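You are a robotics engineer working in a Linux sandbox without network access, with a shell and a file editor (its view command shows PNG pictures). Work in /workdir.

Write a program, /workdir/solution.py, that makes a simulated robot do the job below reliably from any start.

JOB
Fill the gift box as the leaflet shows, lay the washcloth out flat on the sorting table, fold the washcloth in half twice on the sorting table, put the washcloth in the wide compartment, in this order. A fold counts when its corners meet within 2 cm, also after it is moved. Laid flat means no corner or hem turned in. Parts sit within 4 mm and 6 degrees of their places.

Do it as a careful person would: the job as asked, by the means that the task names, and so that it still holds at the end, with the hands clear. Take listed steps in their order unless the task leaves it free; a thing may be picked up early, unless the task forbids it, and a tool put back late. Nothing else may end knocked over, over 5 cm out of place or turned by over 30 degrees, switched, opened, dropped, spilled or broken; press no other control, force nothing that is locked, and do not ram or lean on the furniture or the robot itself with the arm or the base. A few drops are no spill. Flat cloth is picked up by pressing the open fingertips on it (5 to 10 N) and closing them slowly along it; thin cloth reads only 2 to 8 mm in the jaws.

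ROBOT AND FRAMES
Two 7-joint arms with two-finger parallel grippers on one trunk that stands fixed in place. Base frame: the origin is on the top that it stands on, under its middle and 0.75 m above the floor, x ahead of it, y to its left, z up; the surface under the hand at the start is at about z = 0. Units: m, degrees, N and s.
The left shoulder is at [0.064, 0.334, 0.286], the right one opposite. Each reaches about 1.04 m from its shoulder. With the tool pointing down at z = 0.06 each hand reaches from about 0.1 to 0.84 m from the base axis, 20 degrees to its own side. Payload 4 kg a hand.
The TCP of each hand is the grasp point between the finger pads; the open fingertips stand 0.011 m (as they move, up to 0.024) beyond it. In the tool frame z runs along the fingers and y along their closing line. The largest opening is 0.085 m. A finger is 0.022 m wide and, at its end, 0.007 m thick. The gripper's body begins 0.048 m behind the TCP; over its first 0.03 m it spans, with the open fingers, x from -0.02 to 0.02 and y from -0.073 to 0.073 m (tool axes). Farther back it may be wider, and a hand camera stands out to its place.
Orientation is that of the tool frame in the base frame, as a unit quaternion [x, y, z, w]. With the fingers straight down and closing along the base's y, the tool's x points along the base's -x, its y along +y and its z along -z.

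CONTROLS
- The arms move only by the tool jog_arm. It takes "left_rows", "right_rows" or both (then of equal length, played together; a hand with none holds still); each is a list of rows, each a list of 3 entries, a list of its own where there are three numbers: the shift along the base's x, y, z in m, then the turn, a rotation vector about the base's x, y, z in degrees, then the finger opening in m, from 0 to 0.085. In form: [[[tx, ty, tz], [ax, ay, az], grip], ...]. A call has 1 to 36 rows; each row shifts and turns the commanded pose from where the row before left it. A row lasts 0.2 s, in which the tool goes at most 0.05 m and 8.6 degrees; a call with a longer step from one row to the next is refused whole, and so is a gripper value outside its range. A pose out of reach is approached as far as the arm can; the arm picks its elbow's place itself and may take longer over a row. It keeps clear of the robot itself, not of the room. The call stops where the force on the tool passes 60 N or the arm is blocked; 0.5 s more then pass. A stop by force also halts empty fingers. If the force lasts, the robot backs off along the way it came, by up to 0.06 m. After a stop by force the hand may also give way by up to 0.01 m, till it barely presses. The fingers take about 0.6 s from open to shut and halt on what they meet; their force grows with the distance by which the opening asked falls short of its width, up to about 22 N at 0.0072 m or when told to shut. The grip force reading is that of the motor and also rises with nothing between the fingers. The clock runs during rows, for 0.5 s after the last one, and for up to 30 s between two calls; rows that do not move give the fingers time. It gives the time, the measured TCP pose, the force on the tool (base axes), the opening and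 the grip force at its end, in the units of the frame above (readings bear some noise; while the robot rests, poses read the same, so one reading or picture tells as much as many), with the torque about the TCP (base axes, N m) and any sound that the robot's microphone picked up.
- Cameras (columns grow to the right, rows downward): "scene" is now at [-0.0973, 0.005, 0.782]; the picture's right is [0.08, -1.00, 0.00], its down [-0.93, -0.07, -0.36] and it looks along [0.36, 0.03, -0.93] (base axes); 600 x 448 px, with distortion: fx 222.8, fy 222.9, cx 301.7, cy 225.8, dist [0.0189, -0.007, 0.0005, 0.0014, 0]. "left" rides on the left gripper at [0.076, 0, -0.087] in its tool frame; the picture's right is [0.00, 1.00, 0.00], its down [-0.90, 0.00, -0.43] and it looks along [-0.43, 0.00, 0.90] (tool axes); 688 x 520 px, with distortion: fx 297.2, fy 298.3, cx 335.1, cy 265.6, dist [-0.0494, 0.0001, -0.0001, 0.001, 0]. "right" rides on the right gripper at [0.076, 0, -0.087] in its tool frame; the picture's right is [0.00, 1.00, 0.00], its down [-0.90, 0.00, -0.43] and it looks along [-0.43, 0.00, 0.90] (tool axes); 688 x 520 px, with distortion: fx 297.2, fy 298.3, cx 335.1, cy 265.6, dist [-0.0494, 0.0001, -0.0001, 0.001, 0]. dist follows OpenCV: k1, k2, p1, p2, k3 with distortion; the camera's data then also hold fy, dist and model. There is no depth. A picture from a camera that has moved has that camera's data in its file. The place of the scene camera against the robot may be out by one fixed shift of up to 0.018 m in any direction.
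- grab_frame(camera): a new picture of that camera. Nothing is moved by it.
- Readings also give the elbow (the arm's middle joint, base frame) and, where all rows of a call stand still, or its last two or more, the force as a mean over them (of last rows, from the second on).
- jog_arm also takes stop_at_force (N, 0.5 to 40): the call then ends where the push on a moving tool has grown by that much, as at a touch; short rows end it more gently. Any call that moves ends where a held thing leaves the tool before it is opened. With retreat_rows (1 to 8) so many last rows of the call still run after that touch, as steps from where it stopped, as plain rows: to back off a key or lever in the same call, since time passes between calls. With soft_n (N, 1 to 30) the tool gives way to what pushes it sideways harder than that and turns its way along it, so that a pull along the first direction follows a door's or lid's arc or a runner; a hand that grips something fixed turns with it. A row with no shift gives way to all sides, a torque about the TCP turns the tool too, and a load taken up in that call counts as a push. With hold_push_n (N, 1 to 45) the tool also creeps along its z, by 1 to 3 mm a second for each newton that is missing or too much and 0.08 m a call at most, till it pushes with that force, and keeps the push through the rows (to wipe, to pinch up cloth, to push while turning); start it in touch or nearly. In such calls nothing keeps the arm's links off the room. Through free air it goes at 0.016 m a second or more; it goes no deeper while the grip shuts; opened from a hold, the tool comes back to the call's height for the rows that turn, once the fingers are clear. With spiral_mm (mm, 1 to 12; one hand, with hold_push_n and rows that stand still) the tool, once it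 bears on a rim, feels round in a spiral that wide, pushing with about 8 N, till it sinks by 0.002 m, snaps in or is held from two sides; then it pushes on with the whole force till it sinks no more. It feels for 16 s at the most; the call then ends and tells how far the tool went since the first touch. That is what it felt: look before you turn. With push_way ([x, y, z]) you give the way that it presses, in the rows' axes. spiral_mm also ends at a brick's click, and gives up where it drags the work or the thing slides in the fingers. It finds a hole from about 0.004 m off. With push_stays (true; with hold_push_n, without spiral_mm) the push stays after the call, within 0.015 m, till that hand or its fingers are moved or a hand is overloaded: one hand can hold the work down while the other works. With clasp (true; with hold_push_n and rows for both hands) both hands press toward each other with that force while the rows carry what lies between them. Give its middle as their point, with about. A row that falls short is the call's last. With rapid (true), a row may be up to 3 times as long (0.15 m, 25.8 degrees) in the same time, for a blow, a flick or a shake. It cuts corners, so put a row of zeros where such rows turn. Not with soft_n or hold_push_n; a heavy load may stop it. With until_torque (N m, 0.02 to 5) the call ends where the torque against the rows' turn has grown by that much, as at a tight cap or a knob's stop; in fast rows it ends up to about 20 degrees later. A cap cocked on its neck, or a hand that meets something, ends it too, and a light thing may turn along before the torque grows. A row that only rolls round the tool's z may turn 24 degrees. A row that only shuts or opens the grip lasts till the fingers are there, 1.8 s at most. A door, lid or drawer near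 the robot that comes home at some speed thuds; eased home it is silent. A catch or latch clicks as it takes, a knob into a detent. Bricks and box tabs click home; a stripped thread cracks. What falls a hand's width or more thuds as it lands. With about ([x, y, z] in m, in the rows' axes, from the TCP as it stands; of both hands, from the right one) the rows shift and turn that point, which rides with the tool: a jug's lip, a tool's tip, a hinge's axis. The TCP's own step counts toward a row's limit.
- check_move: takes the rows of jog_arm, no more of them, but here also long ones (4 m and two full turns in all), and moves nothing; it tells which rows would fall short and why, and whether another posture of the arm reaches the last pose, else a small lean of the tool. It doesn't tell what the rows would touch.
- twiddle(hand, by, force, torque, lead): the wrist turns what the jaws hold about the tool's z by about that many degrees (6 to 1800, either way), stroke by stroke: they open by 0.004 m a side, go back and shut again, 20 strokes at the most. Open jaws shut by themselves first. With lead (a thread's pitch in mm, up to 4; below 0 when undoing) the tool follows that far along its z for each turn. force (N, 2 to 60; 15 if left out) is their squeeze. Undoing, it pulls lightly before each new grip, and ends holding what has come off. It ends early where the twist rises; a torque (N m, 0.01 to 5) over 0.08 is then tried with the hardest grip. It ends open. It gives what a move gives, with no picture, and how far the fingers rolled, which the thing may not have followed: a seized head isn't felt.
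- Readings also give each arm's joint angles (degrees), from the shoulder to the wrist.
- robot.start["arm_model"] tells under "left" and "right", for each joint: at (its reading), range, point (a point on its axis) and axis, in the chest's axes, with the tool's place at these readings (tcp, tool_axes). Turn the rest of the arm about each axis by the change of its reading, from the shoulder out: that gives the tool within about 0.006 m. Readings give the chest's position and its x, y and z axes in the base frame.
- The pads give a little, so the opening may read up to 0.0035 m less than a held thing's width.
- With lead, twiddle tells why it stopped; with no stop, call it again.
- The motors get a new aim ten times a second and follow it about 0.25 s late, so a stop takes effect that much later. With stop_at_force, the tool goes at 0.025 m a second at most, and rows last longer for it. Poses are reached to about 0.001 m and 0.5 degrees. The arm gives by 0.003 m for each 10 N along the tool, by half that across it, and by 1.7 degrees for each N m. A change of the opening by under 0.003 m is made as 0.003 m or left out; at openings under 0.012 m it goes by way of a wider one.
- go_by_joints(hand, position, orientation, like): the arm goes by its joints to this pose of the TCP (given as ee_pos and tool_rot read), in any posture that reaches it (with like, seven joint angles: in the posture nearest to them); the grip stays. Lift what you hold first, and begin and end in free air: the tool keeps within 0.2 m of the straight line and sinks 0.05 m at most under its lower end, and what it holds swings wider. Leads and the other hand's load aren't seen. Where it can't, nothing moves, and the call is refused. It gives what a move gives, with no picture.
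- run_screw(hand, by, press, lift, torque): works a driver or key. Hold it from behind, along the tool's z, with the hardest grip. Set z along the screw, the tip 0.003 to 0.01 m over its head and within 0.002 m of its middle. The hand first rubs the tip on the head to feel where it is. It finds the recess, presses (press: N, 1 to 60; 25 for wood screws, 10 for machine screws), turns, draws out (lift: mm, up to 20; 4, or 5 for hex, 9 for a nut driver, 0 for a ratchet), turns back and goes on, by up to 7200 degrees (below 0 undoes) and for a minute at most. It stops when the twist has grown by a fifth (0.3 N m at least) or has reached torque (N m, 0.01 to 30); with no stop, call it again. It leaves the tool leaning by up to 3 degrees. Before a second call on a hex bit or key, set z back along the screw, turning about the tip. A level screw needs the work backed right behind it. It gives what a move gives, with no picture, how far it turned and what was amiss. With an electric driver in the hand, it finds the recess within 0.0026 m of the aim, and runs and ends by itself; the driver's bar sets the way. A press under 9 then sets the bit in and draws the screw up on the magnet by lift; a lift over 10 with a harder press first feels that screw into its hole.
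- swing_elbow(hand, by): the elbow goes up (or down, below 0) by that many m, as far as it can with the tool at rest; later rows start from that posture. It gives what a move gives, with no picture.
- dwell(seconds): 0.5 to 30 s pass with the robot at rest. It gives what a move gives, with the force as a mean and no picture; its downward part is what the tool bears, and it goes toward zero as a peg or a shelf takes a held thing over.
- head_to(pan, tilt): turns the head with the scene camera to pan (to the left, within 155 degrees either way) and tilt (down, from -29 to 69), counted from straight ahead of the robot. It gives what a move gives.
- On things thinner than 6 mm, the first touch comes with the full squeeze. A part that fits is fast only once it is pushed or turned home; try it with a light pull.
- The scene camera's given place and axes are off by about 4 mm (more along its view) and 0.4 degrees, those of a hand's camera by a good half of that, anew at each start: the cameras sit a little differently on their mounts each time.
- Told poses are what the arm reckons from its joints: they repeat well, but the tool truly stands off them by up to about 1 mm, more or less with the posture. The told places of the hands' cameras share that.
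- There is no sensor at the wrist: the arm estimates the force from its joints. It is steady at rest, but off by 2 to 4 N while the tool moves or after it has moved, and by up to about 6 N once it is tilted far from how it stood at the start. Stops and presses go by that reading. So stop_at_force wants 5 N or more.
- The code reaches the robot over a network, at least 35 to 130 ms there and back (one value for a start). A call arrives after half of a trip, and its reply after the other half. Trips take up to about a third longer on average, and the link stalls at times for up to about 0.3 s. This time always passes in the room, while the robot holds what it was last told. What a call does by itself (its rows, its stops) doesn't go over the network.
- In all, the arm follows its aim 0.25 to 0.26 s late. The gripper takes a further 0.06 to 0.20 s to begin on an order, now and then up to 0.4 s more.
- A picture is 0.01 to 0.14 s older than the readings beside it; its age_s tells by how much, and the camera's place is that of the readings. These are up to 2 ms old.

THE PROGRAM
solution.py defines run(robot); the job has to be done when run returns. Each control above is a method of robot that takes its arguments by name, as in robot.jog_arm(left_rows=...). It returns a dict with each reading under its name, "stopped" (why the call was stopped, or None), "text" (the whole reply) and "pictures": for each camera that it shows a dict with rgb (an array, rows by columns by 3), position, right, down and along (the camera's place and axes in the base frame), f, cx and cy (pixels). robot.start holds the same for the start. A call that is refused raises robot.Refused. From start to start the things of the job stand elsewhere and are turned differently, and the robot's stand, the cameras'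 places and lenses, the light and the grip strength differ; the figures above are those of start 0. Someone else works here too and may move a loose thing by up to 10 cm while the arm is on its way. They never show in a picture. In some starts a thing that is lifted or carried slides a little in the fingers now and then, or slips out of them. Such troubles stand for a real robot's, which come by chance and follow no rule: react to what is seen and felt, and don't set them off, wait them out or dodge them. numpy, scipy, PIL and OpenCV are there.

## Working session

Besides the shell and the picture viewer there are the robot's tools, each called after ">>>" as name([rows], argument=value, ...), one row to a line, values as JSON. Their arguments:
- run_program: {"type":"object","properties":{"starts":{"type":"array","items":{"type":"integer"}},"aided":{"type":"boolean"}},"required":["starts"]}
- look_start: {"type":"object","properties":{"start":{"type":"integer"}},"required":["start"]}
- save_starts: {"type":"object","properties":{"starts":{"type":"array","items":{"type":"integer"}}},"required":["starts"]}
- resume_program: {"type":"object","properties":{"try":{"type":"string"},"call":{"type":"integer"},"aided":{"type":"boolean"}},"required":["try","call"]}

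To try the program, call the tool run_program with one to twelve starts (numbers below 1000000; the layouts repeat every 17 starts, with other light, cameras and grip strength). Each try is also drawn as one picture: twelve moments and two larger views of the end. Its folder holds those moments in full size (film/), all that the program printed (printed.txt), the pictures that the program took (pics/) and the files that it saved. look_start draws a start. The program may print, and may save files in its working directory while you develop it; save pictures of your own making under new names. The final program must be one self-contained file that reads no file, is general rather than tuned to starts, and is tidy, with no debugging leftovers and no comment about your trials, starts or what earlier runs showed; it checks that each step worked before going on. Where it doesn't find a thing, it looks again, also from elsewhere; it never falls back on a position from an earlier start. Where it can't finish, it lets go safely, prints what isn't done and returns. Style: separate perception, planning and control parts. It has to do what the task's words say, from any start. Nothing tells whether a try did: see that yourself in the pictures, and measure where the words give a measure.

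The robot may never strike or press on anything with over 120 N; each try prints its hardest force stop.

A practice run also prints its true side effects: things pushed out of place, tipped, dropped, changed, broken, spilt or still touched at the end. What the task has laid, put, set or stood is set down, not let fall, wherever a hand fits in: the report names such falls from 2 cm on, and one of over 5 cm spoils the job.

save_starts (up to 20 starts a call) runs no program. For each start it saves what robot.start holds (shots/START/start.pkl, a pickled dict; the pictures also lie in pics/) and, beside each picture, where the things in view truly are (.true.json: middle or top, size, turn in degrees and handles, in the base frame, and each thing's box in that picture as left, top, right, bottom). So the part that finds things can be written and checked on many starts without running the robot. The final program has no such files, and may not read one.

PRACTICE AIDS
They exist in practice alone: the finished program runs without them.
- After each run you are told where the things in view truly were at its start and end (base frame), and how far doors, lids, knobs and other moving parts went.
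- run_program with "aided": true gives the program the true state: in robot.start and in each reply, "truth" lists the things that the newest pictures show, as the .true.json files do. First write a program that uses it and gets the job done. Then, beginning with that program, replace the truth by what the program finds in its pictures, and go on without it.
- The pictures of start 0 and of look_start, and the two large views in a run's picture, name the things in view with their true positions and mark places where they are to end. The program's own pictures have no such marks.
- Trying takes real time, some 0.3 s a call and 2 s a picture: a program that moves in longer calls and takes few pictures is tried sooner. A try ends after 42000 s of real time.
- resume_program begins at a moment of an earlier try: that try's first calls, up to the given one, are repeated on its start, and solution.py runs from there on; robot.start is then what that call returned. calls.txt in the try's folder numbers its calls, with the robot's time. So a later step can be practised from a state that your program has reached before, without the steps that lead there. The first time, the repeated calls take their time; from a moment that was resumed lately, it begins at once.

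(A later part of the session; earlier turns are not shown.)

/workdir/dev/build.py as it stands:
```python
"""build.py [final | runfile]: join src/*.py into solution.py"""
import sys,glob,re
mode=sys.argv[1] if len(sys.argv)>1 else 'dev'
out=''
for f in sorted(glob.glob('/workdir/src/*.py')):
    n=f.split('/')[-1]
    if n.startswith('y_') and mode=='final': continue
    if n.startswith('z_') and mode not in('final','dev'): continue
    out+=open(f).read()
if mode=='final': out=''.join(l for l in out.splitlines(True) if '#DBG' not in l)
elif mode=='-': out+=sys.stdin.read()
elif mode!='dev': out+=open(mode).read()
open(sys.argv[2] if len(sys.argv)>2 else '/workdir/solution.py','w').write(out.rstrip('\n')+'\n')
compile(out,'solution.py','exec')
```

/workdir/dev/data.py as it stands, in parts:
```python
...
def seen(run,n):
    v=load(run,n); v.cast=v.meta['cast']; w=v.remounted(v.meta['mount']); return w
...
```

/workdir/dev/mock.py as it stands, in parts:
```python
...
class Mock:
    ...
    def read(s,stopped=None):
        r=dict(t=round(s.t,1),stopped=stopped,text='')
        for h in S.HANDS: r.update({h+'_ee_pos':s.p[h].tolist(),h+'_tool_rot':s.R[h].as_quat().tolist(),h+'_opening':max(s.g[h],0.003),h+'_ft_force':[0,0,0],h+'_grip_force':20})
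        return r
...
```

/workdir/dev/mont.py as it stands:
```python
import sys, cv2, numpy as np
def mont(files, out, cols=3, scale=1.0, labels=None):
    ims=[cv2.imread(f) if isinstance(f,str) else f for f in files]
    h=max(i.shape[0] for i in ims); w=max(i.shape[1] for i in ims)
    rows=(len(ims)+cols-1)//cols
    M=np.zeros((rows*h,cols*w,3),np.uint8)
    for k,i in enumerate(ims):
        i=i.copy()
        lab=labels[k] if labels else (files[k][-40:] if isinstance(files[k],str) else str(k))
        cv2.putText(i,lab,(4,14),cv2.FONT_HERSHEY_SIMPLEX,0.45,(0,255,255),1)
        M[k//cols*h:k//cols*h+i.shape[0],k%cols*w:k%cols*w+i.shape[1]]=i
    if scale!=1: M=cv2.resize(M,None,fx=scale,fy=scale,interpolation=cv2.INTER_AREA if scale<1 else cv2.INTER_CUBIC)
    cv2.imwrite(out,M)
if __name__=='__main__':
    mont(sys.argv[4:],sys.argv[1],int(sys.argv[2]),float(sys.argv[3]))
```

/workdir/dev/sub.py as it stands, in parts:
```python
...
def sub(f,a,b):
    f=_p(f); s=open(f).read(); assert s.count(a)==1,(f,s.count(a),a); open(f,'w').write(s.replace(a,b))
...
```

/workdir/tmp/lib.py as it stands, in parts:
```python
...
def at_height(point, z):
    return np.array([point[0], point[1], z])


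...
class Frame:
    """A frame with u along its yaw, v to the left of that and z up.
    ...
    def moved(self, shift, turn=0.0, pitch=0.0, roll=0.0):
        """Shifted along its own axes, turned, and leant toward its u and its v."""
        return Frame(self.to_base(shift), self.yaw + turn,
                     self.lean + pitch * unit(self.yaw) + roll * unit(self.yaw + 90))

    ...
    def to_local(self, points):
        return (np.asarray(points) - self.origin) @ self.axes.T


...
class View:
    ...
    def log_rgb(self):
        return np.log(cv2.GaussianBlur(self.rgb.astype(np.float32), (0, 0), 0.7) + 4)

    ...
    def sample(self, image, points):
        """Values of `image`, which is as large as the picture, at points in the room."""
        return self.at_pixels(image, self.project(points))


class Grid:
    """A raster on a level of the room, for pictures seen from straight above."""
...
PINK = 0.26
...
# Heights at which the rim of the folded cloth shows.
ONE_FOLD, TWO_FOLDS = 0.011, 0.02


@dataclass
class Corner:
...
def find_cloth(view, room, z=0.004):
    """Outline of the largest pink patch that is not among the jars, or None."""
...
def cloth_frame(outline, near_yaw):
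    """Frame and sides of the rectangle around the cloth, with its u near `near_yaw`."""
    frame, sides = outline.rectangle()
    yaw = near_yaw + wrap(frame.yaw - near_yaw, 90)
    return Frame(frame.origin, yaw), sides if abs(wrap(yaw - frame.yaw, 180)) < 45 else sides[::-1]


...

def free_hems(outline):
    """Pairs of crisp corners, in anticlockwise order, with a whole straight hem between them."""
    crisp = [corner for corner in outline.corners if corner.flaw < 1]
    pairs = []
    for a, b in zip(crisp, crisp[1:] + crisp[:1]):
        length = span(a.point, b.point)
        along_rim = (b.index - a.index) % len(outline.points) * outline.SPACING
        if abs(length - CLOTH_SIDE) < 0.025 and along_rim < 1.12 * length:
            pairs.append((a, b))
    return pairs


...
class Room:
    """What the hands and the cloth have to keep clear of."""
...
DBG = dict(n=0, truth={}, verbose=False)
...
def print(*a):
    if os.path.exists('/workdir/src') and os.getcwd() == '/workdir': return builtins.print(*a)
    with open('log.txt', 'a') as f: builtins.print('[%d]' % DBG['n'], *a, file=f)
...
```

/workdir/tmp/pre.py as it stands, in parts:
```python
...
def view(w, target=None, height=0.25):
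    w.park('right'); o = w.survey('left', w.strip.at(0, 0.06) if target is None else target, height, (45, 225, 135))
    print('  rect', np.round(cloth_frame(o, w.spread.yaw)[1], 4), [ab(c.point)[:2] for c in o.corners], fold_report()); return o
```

View /workdir/tmp/m.jpg

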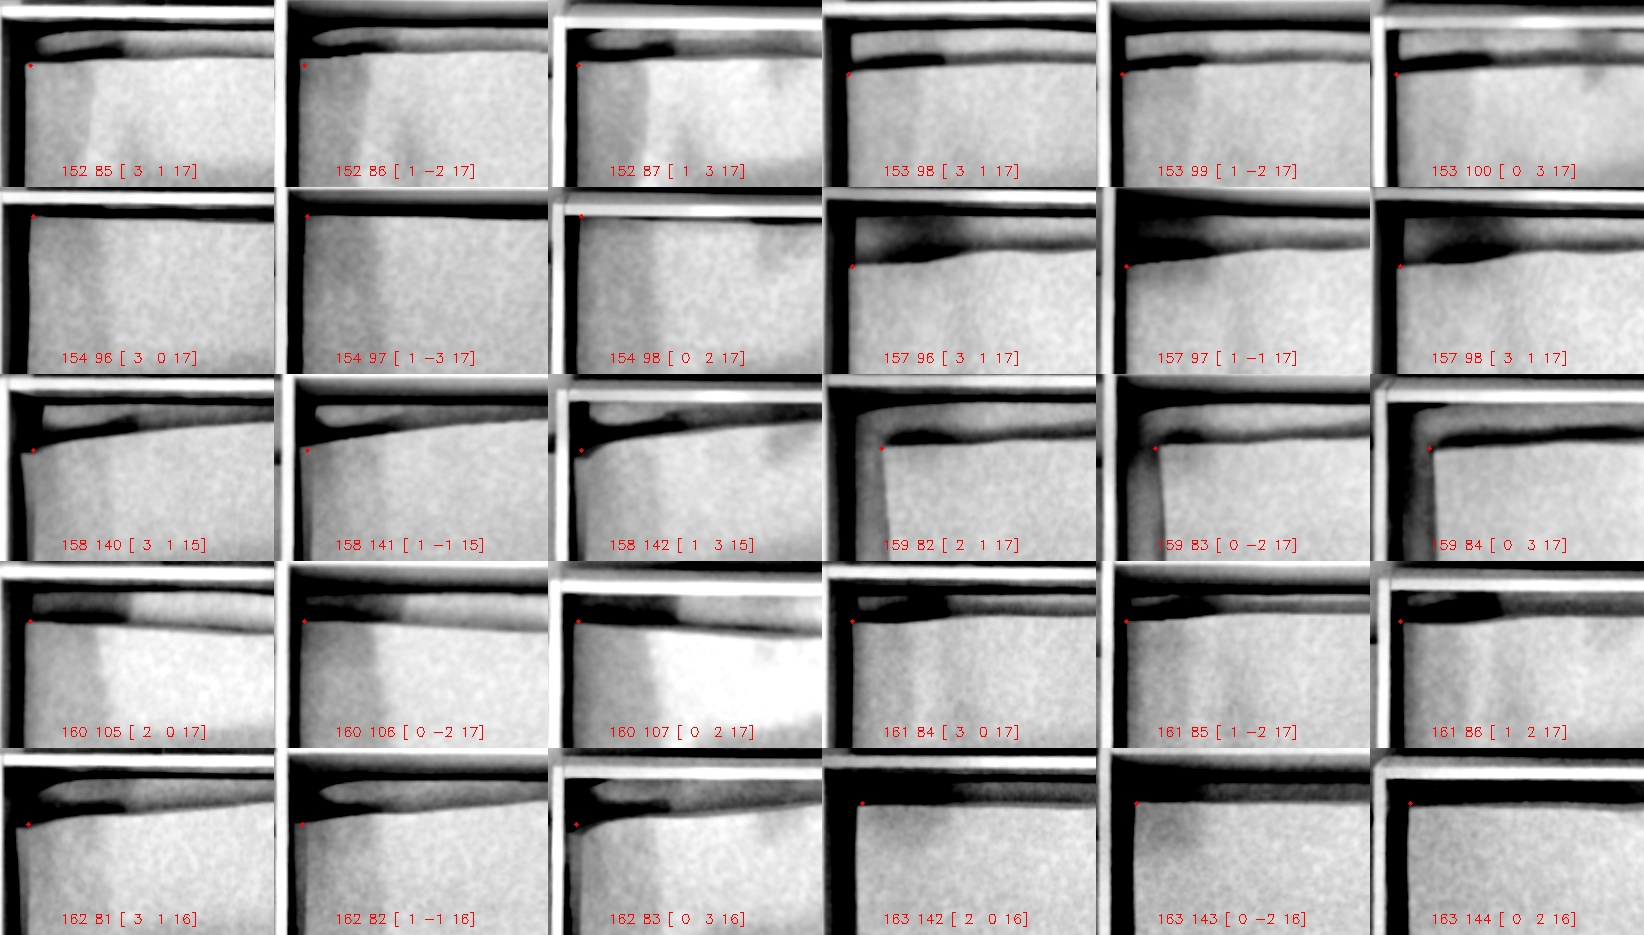

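```bash
cd /workdir; cat dev/sub.py; cat > tmp/ed.py <<'EOF'
exec(open('dev/sub.py').read())
sub('h_cloth_seen','''def free_hems(outline):''','''def pad_border(view, frame):
    """How far along the u of `frame` the pad reaches, and how far its top layer does."""
    grid = Grid(frame, (-0.032, 0.022), (-0.01, 0.01), 0.0005)
    points = grid.points(0.0)
    beyond = view.sample(view.magenta, points) < PINK
    light = view.sample(view.log_rgb[..., 0], points)
    shaded = np.maximum.accumulate(ndimage.maximum_filter1d(light, 11, axis=1), axis=1) - light > 0.3
    DBG["border"] = light #DBG
    return [np.median(np.where(past.any(1), grid.u[past.argmax(1)], grid.u[-1]))
            for past in (beyond, beyond | shaded)]


def corner_gap(views, pad, sides):
    """How far the pad's four corners lie apart, by views from above them and above each fold's end.

    The u of `pad` runs from the corners to the second fold, its v to the first. Layers that
    meet in a fold share the cloth's side, so the folds tell where the hidden corners are.
    """
    u, v = sides
    layers, top = (-reach for reach in pad_border(views[0], pad.moved((0, 0.024, 0), 180)))
    flank = -pad_border(views[0], pad.moved((0.028, 0, 0), -90))[0]
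    second = u + pad_border(views[1], pad.moved((u, 0.03, 0)))[0]
    first = v + pad_border(views[2], pad.moved((0.035, v, 0), 90))[0]
    bottom = 2 * (second - PAD_LENGTH) - top
    DBG["gap"] = np.array([layers, top, bottom, second, flank, first]) #DBG
    return math.hypot(max(top, bottom) - min(layers, bottom), 1.5 * max(0.0, first - flank - PAD_WIDTH))


def free_hems(outline):''')
sub('h_cloth_seen','''ONE_FOLD, TWO_FOLDS = 0.011, 0.02
''','''ONE_FOLD, TWO_FOLDS = 0.011, 0.02
# From the hems to the second and to the first fold, where the corners meet.
PAD_LENGTH, PAD_WIDTH = 0.13, 0.128
''')
EOF
python3 tmp/ed.py; cat > tmp/gap113.py <<'EOF'
exec(open('/workdir/dev/data.py').read())
import builtins,re; print=builtins.print
for d in sorted(glob.glob('runs/113_*')):
    N=[int(re.match(r'\[(\d+)',l).group(1)) for l in open(d+'/log.txt') if 'INBOX' in l]
    if len(N)<2: continue
    run,n=d[5:],N[-1]; v=seen(run,n); B=v.T['gift box'][0]; room=Room(); room.box=box=Frame(at_height(B['centre'],0),B['yaw'])
    o=find_cloth(v,room,0.024); mid,sides=cloth_frame(o,box.yaw-90); pad=mid.moved((*(-sides/2),0.028))
    C=pad.to_local(np.array(v.T['washcloth'][0]['own_corners']))*1e3; C=C[np.argsort(C[:,2])]
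    out=''
    for k in (3,2):
        g=corner_gap([seen(run,n-k),v,v],pad,sides); out+='| %.0f %s '%(g*1e3,(DBG['gap']*1e3).round(1))
    print(run[-3:],'true u',C[:,0].round(),'v',C[:,1].round(),'%.0f'%np.linalg.norm((C[:,None]-C)[...,:2],axis=2).max(),out)
EOF
python3 tmp/gap113.py
```

```text
def _p(f): return '/workdir/src/'+f+('' if f.endswith('.py') else '.py')
def sub(f,a,b):
    f=_p(f); s=open(f).read(); assert s.count(a)==1,(f,s.count(a),a); open(f,'w').write(s.replace(a,b))
def cut(f,a,b,new=''):
    f=_p(f); s=open(f).read(); i=s.index(a); j=s.index(b,i) if b else len(s); open(f,'w').write(s[:i]+new+s[j:])
152 true u [12.  7.  4. 13.] v [14. 15. 24. 14.] 14 | 11 [  2.2  12.5   8.  140.3   8.  139.5] | 10 [  1.   10.5  10.  140.3  10.  139.5] 
153 true u [11. 10. 11. 23.] v [ 9. 10.  7.  6.] 13 | 15 [  7.5  20.5   8.6 144.5   3.5 136.1] | 14 [  7.5  20.    9.1 144.5   4.5 136.1] 
154 true u [20. 26. 20.  8.] v [11. 12. 11. 13.] 18 | 2 [  7.5   9.    9.3 139.1   8.5 135.4] | 4 [  6.5   8.   10.3 139.1   9.5 135.4] 
157 true u [ 4.  5.  3. 18.] v [11. 11. 11. 10.] 15 | 18 [  1.   17.   -0.9 138.    6.5 136.1] | 17 [  1.5  16.5  -0.4 138.    8.5 136.1] 
158 true u [ 8.  8.  2. 16.] v [19. 22. 21. 18.] 14 | 14 [  1.5  14.2   6.8 140.5  11.5 144. ] | 12 [  2.   13.5   7.5 140.5  13.5 144. ] 
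159 true u [14. 11. 10. 20.] v [14.  8.  8. 16.] 13 | 15 [  6.   20.   11.7 145.9   6.  136.6] | 13 [  6.5  19.   12.7 145.9   6.  136.6] 
160 true u [18.  2.  2. 11.] v [13. 19. 14. 14.] 17 | 16 [  0.5  12.   16.2 144.1   8.  139.1] | 16 [  1.5  11.   17.2 144.1  10.  139.1] 
161 true u [12.  5.  5. 14.] v [11. 26. 12. 11.] 16 | 10 [  5.   14.5  13.6 144.1   8.  138.7] | 10 [  5.   13.   15.1 144.1   9.5 138.7] 
162 true u [13. 11.  7. 17.] v [24. 24. 13. 13.] 13 | 25 [  3.   15.5   9.1 142.3   7.5 150.1] | 23 [  3.5  15.    9.6 142.3   9.  150.1] 
163 true u [12.  7.  8.  9.] v [20. 16. 24. 19.] 7 | 15 [  1.5  10.   14.9 142.4  11.  144. ] | 15 [  2.    9.   15.9 142.4  12.  144. ] 
```

```bash
cd /workdir; ls src; wc -l src/*.py; cat src/p_cloth_job.py
```

```text
a_head.py
b_geometry.py
c_control.py
d_view.py
e_shapes.py
f_parts.py
h_cloth_seen.py
j_room.py
k_box_plan.py
k_cloth_plan.py
n_worker.py
o_box_job.py
p_cloth_job.py
y_debug.py
z_main.py
    44 src/a_head.py
   158 src/b_geometry.py
   197 src/c_control.py
   115 src/d_view.py
   151 src/e_shapes.py
   178 src/f_parts.py
   193 src/h_cloth_seen.py
   166 src/j_room.py
   153 src/k_box_plan.py
   364 src/k_cloth_plan.py
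   133 src/n_worker.py
   207 src/o_box_job.py
   399 src/p_cloth_job.py
    78 src/y_debug.py
    19 src/z_main.py
  2555 total
# ======================================================================================
# The job: the washcloth
# ======================================================================================

class ClothWork(Worker):

    def check_held(self, *hands):
        if not all(map(self.arms.grips_something, hands)):
            raise Failed("the cloth slipped out of the fingers")

    def survey(self, hand, target, height=0.38, z=0.004, yaws=(45, 225, 135, 90, 180, 270)):
        """The cloth's whole outline, looked for at `target` first and then elsewhere."""
        for attempt in range(4):
            pose = plan_view(self.room, hand, at_height(target, 0), height, yaws)
            outline = find_cloth(self.look_from(hand, pose), self.room, z)
            log_outline(self.arms, hand, outline) #DBG
            if outline is not None and (outline.whole or attempt > 1):
                return outline
            if outline is None:
                outline = find_cloth(self.arms.look("scene"), self.room)
            if outline is not None:
                target = outline.centre
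            height, yaws = height + 0.03, yaws[1:] + yaws[:1]
        raise Failed("the washcloth is not in sight")

    def gets_at(self, hand, pinch):
        return self.arms.can_follow({hand: [pinch.pose(pinch.opening, z) for z in (0.1, 0.0)]})

    def pinch(self, hand, pinch, corner=True, z=0.004):
        """Take the rim; a last look from close above corrects the aim at a corner."""
        above = pinch.pose(pinch.opening, pinch.height + 0.053)
        outline = find_cloth(self.look_from(hand, above), self.room, z)
        log_outline(self.arms, hand, outline) #DBG
        if outline is None or min(span(p, pinch.point) for p in outline.points) > 0.02:
            raise Failed("the cloth is no longer where it was seen")
        seen = outline.corner_near(pinch.point, 0.015) if corner else None
        return self.gather(hand, replace(pinch, point=seen.point) if seen else pinch)

    def gather(self, hand, pinch):
        """Press the open fingers on the cloth and close them along it."""
        arms = self.arms
        for slant in (0, 6):
            pinch = replace(pinch, lean=pinch.lean + unit(pinch.inward) * slant)
            arms.go(hand, pinch.pose(pinch.opening, pinch.height))
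            if not arms.probe({hand: pinch.pose(pinch.opening, -0.008)}):
                raise Failed("the fingers did not meet the table")
            z = arms.pose(hand).tip[2] #DBG
            openings = [*np.linspace(pinch.opening, 0.38 * pinch.opening, 4), 0.0, 0.0]
            arms.press(hand, [pinch.pose(opening) for opening in openings], force=8.0)
            print("  pinched", hand, "z %.4f" % z, "op", arms.opening(hand), "gf", arms.reading[hand + "_grip_force"], "lean", np.round(pinch.lean), true_gap(arms.pose(hand).tip)) #DBG
            if arms.grips_something(hand):
                return pinch
            arms.go(hand, arms.pose(hand).raised(0.015))
        raise Failed("the fingers did not catch the cloth")

    def let_go(self, *hands, opening=0.025):
        """Open the hands where they are and lift them off."""
        poses = {hand: self.arms.pose(hand).opened(opening) for hand in hands}
        with suppress(Stopped):
            self.arms.move({hand: [pose, pose, pose.raised(max(0.0, 0.1 - pose.p[2]))]
                            for hand, pose in poses.items()})

    def give_up_hold(self):
        """Lower what the hands still hold onto the table, as far as they can, and let go."""
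        paths = {}
        for hand in filter(self.arms.grips_something, HANDS):
            pose = self.arms.pose(hand)
            tip = self.spread.at(SIDE[hand] * 0.085, 0.03, 0.04)
            low = plan_pose(self.room, hand, tip, pose.yaw, grips=(0.025,))
            if low is not None and pose.p[2] > 0.08:
                low = low.opened(0.0)
                paths[hand] = [low.raised(pose.p[2] - low.p[2]), low]
        with suppress(Stopped):
            if paths:
                self.arms.move(paths, step=0.03)
        for hand in HANDS:
            self.let_go(hand)

    def first_pinch(self, outline, tried):
        """A pinch for the left hand at the most corner-like place of a crumpled cloth."""
        def promise(corner):
            return (min(corner.flaw, 2.5) - 15 * span(corner.point, outline.centre)
                    + 3 * sum(span(corner.point, point) < 0.02 for point in tried))

        places = [(corner.point, corner.inward) for corner in sorted(outline.corners, key=promise)]
        for index in range(0, len(outline.points), 15):
            middle, way = outline.line(index, -0.015, 0.015)
            places.append((middle, bearing(way) + 90))
        for point, inward in places:
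            pinch = plan_pinch(self.room, "left", point, inward, lambda pinch: 0 < pinch.yaw < 200)
            if pinch and self.gets_at("left", pinch):
                tried.append(point)
                return pinch
        raise Failed("the cloth lies where no hand gets at it")

    def outline_at(self, hand, target, height, yaws):
        pose = plan_view(self.room, hand, at_height(target, 0), height, yaws)
        outline = find_cloth(self.look_from(hand, pose), self.room)
        log_outline(self.arms, hand, outline) #DBG
        if outline is None or not outline.corners:
            raise Failed("no corner of the cloth is in sight")
        return outline

    def trail(self, pinch):
        """Hang the cloth from the left hand and draw it out; returns its outline and far end."""
        arms, way = self.arms, self.lane[1]
        self.park("right")
        self.pinch("left", pinch)
        poses = plan_trail(self.room, self.lane)
        start = arms.pose("left")
        lift = start.blend(poses[0], 0.4)
        arms.go("left", start.raised(0.04), lift.raised(0.3 - lift.p[2]), poses[0], step=0.035)
        arms.wait(0.6)
        arms.go("left", *poses[1:], step=0.03)
        self.check_held("left")
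        held = arms.pose("left").tip
        outline = self.outline_at("right", held + unit(way) * 0.28, 0.25, [way + 90, way + 270])
        end = max(outline.corners, key=lambda corner: span(corner.point, held) - 0.01 * corner.flaw)
        print(" trail length %.3f" % span(end.point, held), "held", true_gap(held), "end", true_gap(end.point), "flaw %.1f" % end.flaw) #DBG
        return outline, end

    def take_corner_and_flank(self, pinch):
        """End with a corner in the left hand and the rim near the opposite one in the right.

        What hangs lowest is always a corner, and from a corner the cloth trails longest.
        """
        for attempt in range(5):
            outline, end = self.trail(pinch)
            held = self.arms.pose("left").tip
            if span(end.point, held) > (0.3 if attempt else 0.33):
                for pinch in plan_flank_pinches(self.room, outline, end, held):
                    if self.gets_at("right", pinch):
                        return self.pinch("right", pinch, corner=False)
            self.park("right")
            self.let_go("left")
            pinch = plan_pinch(self.room, "left", end.point, end.inward,
                               lambda pinch: 0 < pinch.yaw < 200)
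            if pinch is None:
                break
        raise Failed("no corner came free")

    def draw_out_hem(self, pinch):
        """Get both ends of a hem into the hands; returns the yaws that may leave it untwisted."""
        arms, spread = self.arms, self.spread
        pinch = self.take_corner_and_flank(pinch)
        paths = plan_drape(self.room, spread, max(pinch.yaw + spread.yaw - self.lane[1], 65))
        self.lift({hand: paths[hand][:2] for hand in HANDS})
        arms.move({hand: paths[hand][2:] for hand in HANDS}, step=0.025)
        self.let_go("right")
        self.check_held("left")
        held = arms.pose("left").tip
        outline = self.outline_at("right", spread.at(0.015, 0.05), 0.22, [spread.yaw + 180])
        for corner in sorted(outline.corners, key=lambda corner: 0.015 * corner.flaw
                             - spread.to_local(corner.point)[1]):
            length = span(corner.point, held)
            print("   apex", ab(corner.point), "len %.3f ang %.0f flaw %.1f" % (length, corner.angle, corner.flaw), true_gap(corner.point)) #DBG
            if corner.flaw < 2 and 0.18 < length < CLOTH_SIDE + 0.01 and spread.to_local(corner.point)[1] > 0:
                plan = plan_hem_pinch(self.room, "right", corner, held, spread)
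                if plan:
                    self.pinch("right", plan[0])
                    return [{"left": spread.yaw + turn, "right": plan[1]} for turn in (0, 180)]
        raise Failed("no side corner landed in the open")

    def take_free_hem(self, outline):
        """Take both ends of a hem that lies open on the leaflet's side, if there is one."""
        for right, left in free_hems(outline):
            if abs(wrap(bearing(right.point - left.point) - self.spread.yaw)) > 50:
                continue
            plans = {"left": plan_hem_pinch(self.room, "left", left, right.point, self.spread),
                     "right": plan_hem_pinch(self.room, "right", right, left.point, self.spread)}
            if all(plans.values()):
                for hand, (pinch, _) in plans.items():
                    self.pinch(hand, pinch)
                squares = {hand: square for hand, (_, square) in plans.items()}
                self.lift({hand: [pose] for hand, pose in plan_stretch(self.spread, squares, SLACK_HEM).items()})
                return squares, span(left.point, right.point) - CLOTH_SIDE + HEM_IN_HAND
        return None

    def lift(self, paths):
        """Raise the cloth in both hands onto `paths` without pulling it taut on the way."""
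        ways = {}
        for hand, path in paths.items():
            part_way = self.arms.pose(hand).blend(path[0], 0.3)
            ways[hand] = [part_way.raised(0.15 - part_way.p[2])] + path
        self.arms.carry(ways, step=0.03)
        self.check_held(*HANDS)

    def feel_hem(self, choices):
        """The yaws at which the hem is longest, as a twist shortens it, and its length."""
        arms, felt = self.arms, []

        def slack(squares):
            return {hand: [pose] for hand, pose in plan_stretch(self.spread, squares, SLACK_HEM).items()}

        self.lift(slack(choices[0]))
        for squares in choices:
            arms.move(slack(squares))
            met = arms.probe(plan_stretch(self.spread, squares, HEM_IN_HAND + 0.008), 6.0, step=0.0015)
            self.check_held(*HANDS)
            felt.append((arms.tips_apart() - 0.004 * len(felt), squares))
            print(" felt %.4f" % arms.tips_apart(), squares, met) #DBG
            arms.move(slack(squares))
            if not met:
                break
        length, squares = max(felt, key=lambda pair: pair[0])
        if length < HEM_IN_HAND - 0.03:
            raise Failed("the hands do not hold the ends of one hem")
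        arms.move(slack(squares))
        return squares, length

    def lay_flat(self, squares, length):
        paths = plan_lay(self.room, self.spread, squares, min(length - 0.005, HEM_IN_HAND))
        self.arms.carry({hand: paths[hand][:2] for hand in HANDS}, step=0.025)
        self.arms.wait(0.6)
        self.arms.move({hand: paths[hand][2:] for hand in HANDS}, step=0.022)
        self.check_held(*HANDS)
        self.let_go(*HANDS)

    def make_room(self):
        self.park("right")
        self.find_leaflet()
        poses = plan_nudge(self.room)
        if poses:
            self.travel("left", poses[0])
            self.arms.go("left", poses[1], poses[1].blend(poses[0], 0.4).raised(0.03), step=0.012)
            self.find_leaflet()
        self.lane, self.spread = plan_lane(self.room), plan_spread(self.room)
        self.strip = plan_strip(self.room, self.spread)
        print("lane", ab(self.lane[0]), self.lane[1], "spread", ab(self.spread.origin), self.spread.yaw + 45) #DBG

    def flatten(self):
        """Returns the flat cloth's frame and the pinches at its far corners."""
        tried, relaid, shifted = [], False, False
        for _ in range(30):
            try:
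                self.park("right")
                outline = self.survey("left", self.spread.origin)
                print("survey t", self.arms.reading["t"], "area %.2f" % (outline.area / CLOTH_SIDE ** 2), "flat", flat_corners(outline) is not None, true_cloth()) #DBG
                if self.room.over_box(outline.centre):
                    self.fetch(outline)
                    continue
                flat = flat_corners(outline) is not None
                plan = flat and plan_far_pinches(self.room, outline, self.spread.yaw)
                if plan:
                    return plan
                shifted = flat and not shifted
                if shifted:
                    self.slide(plan_shift(self.room, outline, self.spread))
                    continue
                hem = None if relaid else self.take_free_hem(outline)
                relaid = hem is not None
                self.lay_flat(*(hem or self.feel_hem(self.draw_out_hem(self.first_pinch(outline, tried)))))
            except Failed as trouble:
                print("Flattening starts over:", trouble)
                self.give_up_hold()
        raise Failed("the washcloth did not come to lie flat")

    def corner_below(self, cameras, expected, within, flaw, z=0.004):
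        """The outline and its corner near `expected`, seen by a hand that holds the cloth up."""
        for camera in cameras:
            outline = find_cloth(self.arms.look(camera), self.room, z)
            log_outline(self.arms, camera, outline) #DBG
            corner = outline and outline.corner_near(expected, within, flaw)
            if corner:
                print("   lower", camera, ab(corner.point - expected), true_gap(corner.point)) #DBG
                return outline, corner
        raise Failed("the corner to fold onto is not in sight")

    def approach(self, landings):
        self.arms.move({hand: landing.approach(self.room, hand) for hand, landing in landings.items()},
                       step=0.02)
        self.check_held(*landings)

    def release(self, landings):
        paths = {hand: landing.release(self.room, hand) for hand, landing in landings.items()}
        print("   land", {h: (ab(p[0].tip), np.round(ab(p[0].lean)[:2]).tolist()) for h, p in paths.items()}) #DBG
        self.arms.move({hand: path[:1] for hand, path in paths.items()}, step=0.012)
        with suppress(Stopped):
            self.arms.move({hand: path[1:] for hand, path in paths.items()})

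    def fold_first(self, cloth, plans):
        """Both hands take the far hem, draw the cloth away from the robot and fold it toward it."""
        note_order(cloth) #DBG
        strip = self.strip
        for hand, (pinch, _) in plans.items():
            self.pinch(hand, pinch)
        squares = {hand: square for hand, (_, square) in plans.items()}
        self.arms.move(plan_draw_back(self.room, cloth, strip, squares), step=0.02)
        self.check_held(*HANDS)
        lower = {hand: self.corner_below((hand, OTHER[hand]), strip.at(side * CLOTH_SIDE / 2, 0),
                                         0.06, 2)[1].point for hand, side in SIDE.items()}
        self.approach(first_fold_landings(lower, strip))
        for hand in HANDS:
            with suppress(Failed):
                lower[hand] = self.corner_below((hand,), lower[hand], 0.02, 1)[1].point
        self.release(first_fold_landings(lower, strip))

    def slide(self, poses):
        """Shift the cloth over the table under the left hand's open fingers."""
        self.travel("left", poses[0].raised(0.03))
        if not self.arms.probe({"left": poses[0].raised(-0.005)}):
            raise Failed("the fingers did not meet the table")
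        self.arms.press("left", poses, force=6.0)
        self.let_go("left", opening=poses[0].grip)

    def fold_second(self):
        """The left hand takes the end near the box, draws the cloth on and folds it back."""
        for _ in range(3):
            outline = self.check_fold(self.strip.at(0, 0.065), ONE_FOLD, (0.286, 0.145))
            strip, far = far_end(outline, self.strip.yaw)
            plan = plan_second_fold(self.room, far, strip.yaw)
            if plan:
                break
            self.slide(plan_slide(self.room, strip, far))
        else:
            raise Failed("the cloth stays too near the box")
        self.pinch("left", plan[0], corner=False)
        self.arms.go("left", *plan[1], step=0.02)
        self.check_held("left")
        outline, corner = self.corner_below(("left",), strip.at(-0.036, CLOTH_SIDE / 4), 0.05, 2, ONE_FOLD)
        landings = {"left": second_fold_landing(outline.along(corner, END_FROM_FOLD + 0.005), strip.yaw)}
        self.approach(landings)
        self.release(landings)

    def check_fold(self, target, z, most):
        """The folded cloth's outline. Corners that miss each other make it longer or wider."""
        self.park("right")
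        outline = self.survey("left", target, 0.26, z)
        _, sides = cloth_frame(outline, self.strip.yaw)
        print("  FOLD rect", np.round(sides, 4), "area %.4f" % outline.area, gaps()) #DBG
        if (sides > most).any() or outline.area < 0.73 * np.prod(most):
            raise Failed("the corners do not meet")
        return outline

    def view_compartment(self):
        box = self.room.box
        view = self.look_at("right", box.at(0, WIDE_MIDDLE), 0.25, [box.yaw + turn for turn in (90, 180, 270)])
        self.follow_box(view)
        return view

    def pad_in_box(self):
        """The pad's outline in the wide compartment; one that is not square has come apart."""
        box = self.room.box
        outline = find_cloth(self.view_compartment(), self.room, BOX_FLOOR + 0.014)
        log_outline(self.arms, "right", outline) #DBG
        if outline is None or not self.room.over_box(outline.centre):
            raise Failed("the cloth is not in the wide compartment")
        sides = cloth_frame(outline, box.yaw)[1]
        print("  INBOX", gaps(), np.round(self.room.box.to_local(true_corners()).mean(0), 3).tolist(), np.round(corner_stack(outline, self.room.box), 3), np.round(sides, 3), "area %.4f" % outline.area) #DBG
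        if sides.min() < 0.122 or sides.max() > 0.163:
            raise Failed("the folds have come apart")
        return outline

    def stow(self, outline):
        arms = self.arms
        self.park("left")
        self.view_compartment()
        pinch, poses, release = plan_stow(self.room, *cloth_frame(outline, self.strip.yaw + 90))
        self.pinch("right", pinch, corner=False, z=TWO_FOLDS)
        arms.go("right", *poses[:3], step=0.02)
        self.check_held("right")
        arms.go("right", *poses[3:6], step=0.02)
        arms.go("right", *poses[6:], step=0.012)
        self.check_held("right")
        arms.go("right", *release)

    def tuck(self):
        """The walls bring the corners together again that have drawn apart on the way."""
        stack = corner_stack(self.pad_in_box(), self.room.box)
        (above, down, home, off), pat = plan_tuck(self.room, stack)
        self.travel("right", above)
        self.arms.go("right", down, step=0.012)
        self.arms.go("right", home, home, step=0.006)
        self.arms.go("right", off, step=0.012)
        self.arms.go("right", pat[0], *pat, step=0.012)
        self.pad_in_box()

    def fetch(self, outline):
        """Take a cloth that has not come to lie as it should out of the box again."""
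        pinch, poses = plan_fetch(self.room, outline.centre, self.spread)
        self.park("left")
        self.travel("right", pinch.pose(pinch.opening, 0.1))
        self.gather("right", pinch)
        self.arms.go("right", *poses, step=0.03)
        self.let_go("right")

    def pack(self):
        self.make_room()
        for _ in range(6):
            cloth, plans = self.flatten()
            try:
                self.fold_first(cloth, plans)
                self.fold_second()
                self.stow(self.check_fold(self.strip.at(0.035, 0.065), TWO_FOLDS, (0.15, 0.145)))
                return self.tuck()
            except Failed as trouble:
                print("Folding starts over:", trouble)
                self.give_up_hold()
        raise Failed("the washcloth is not folded and packed")
```

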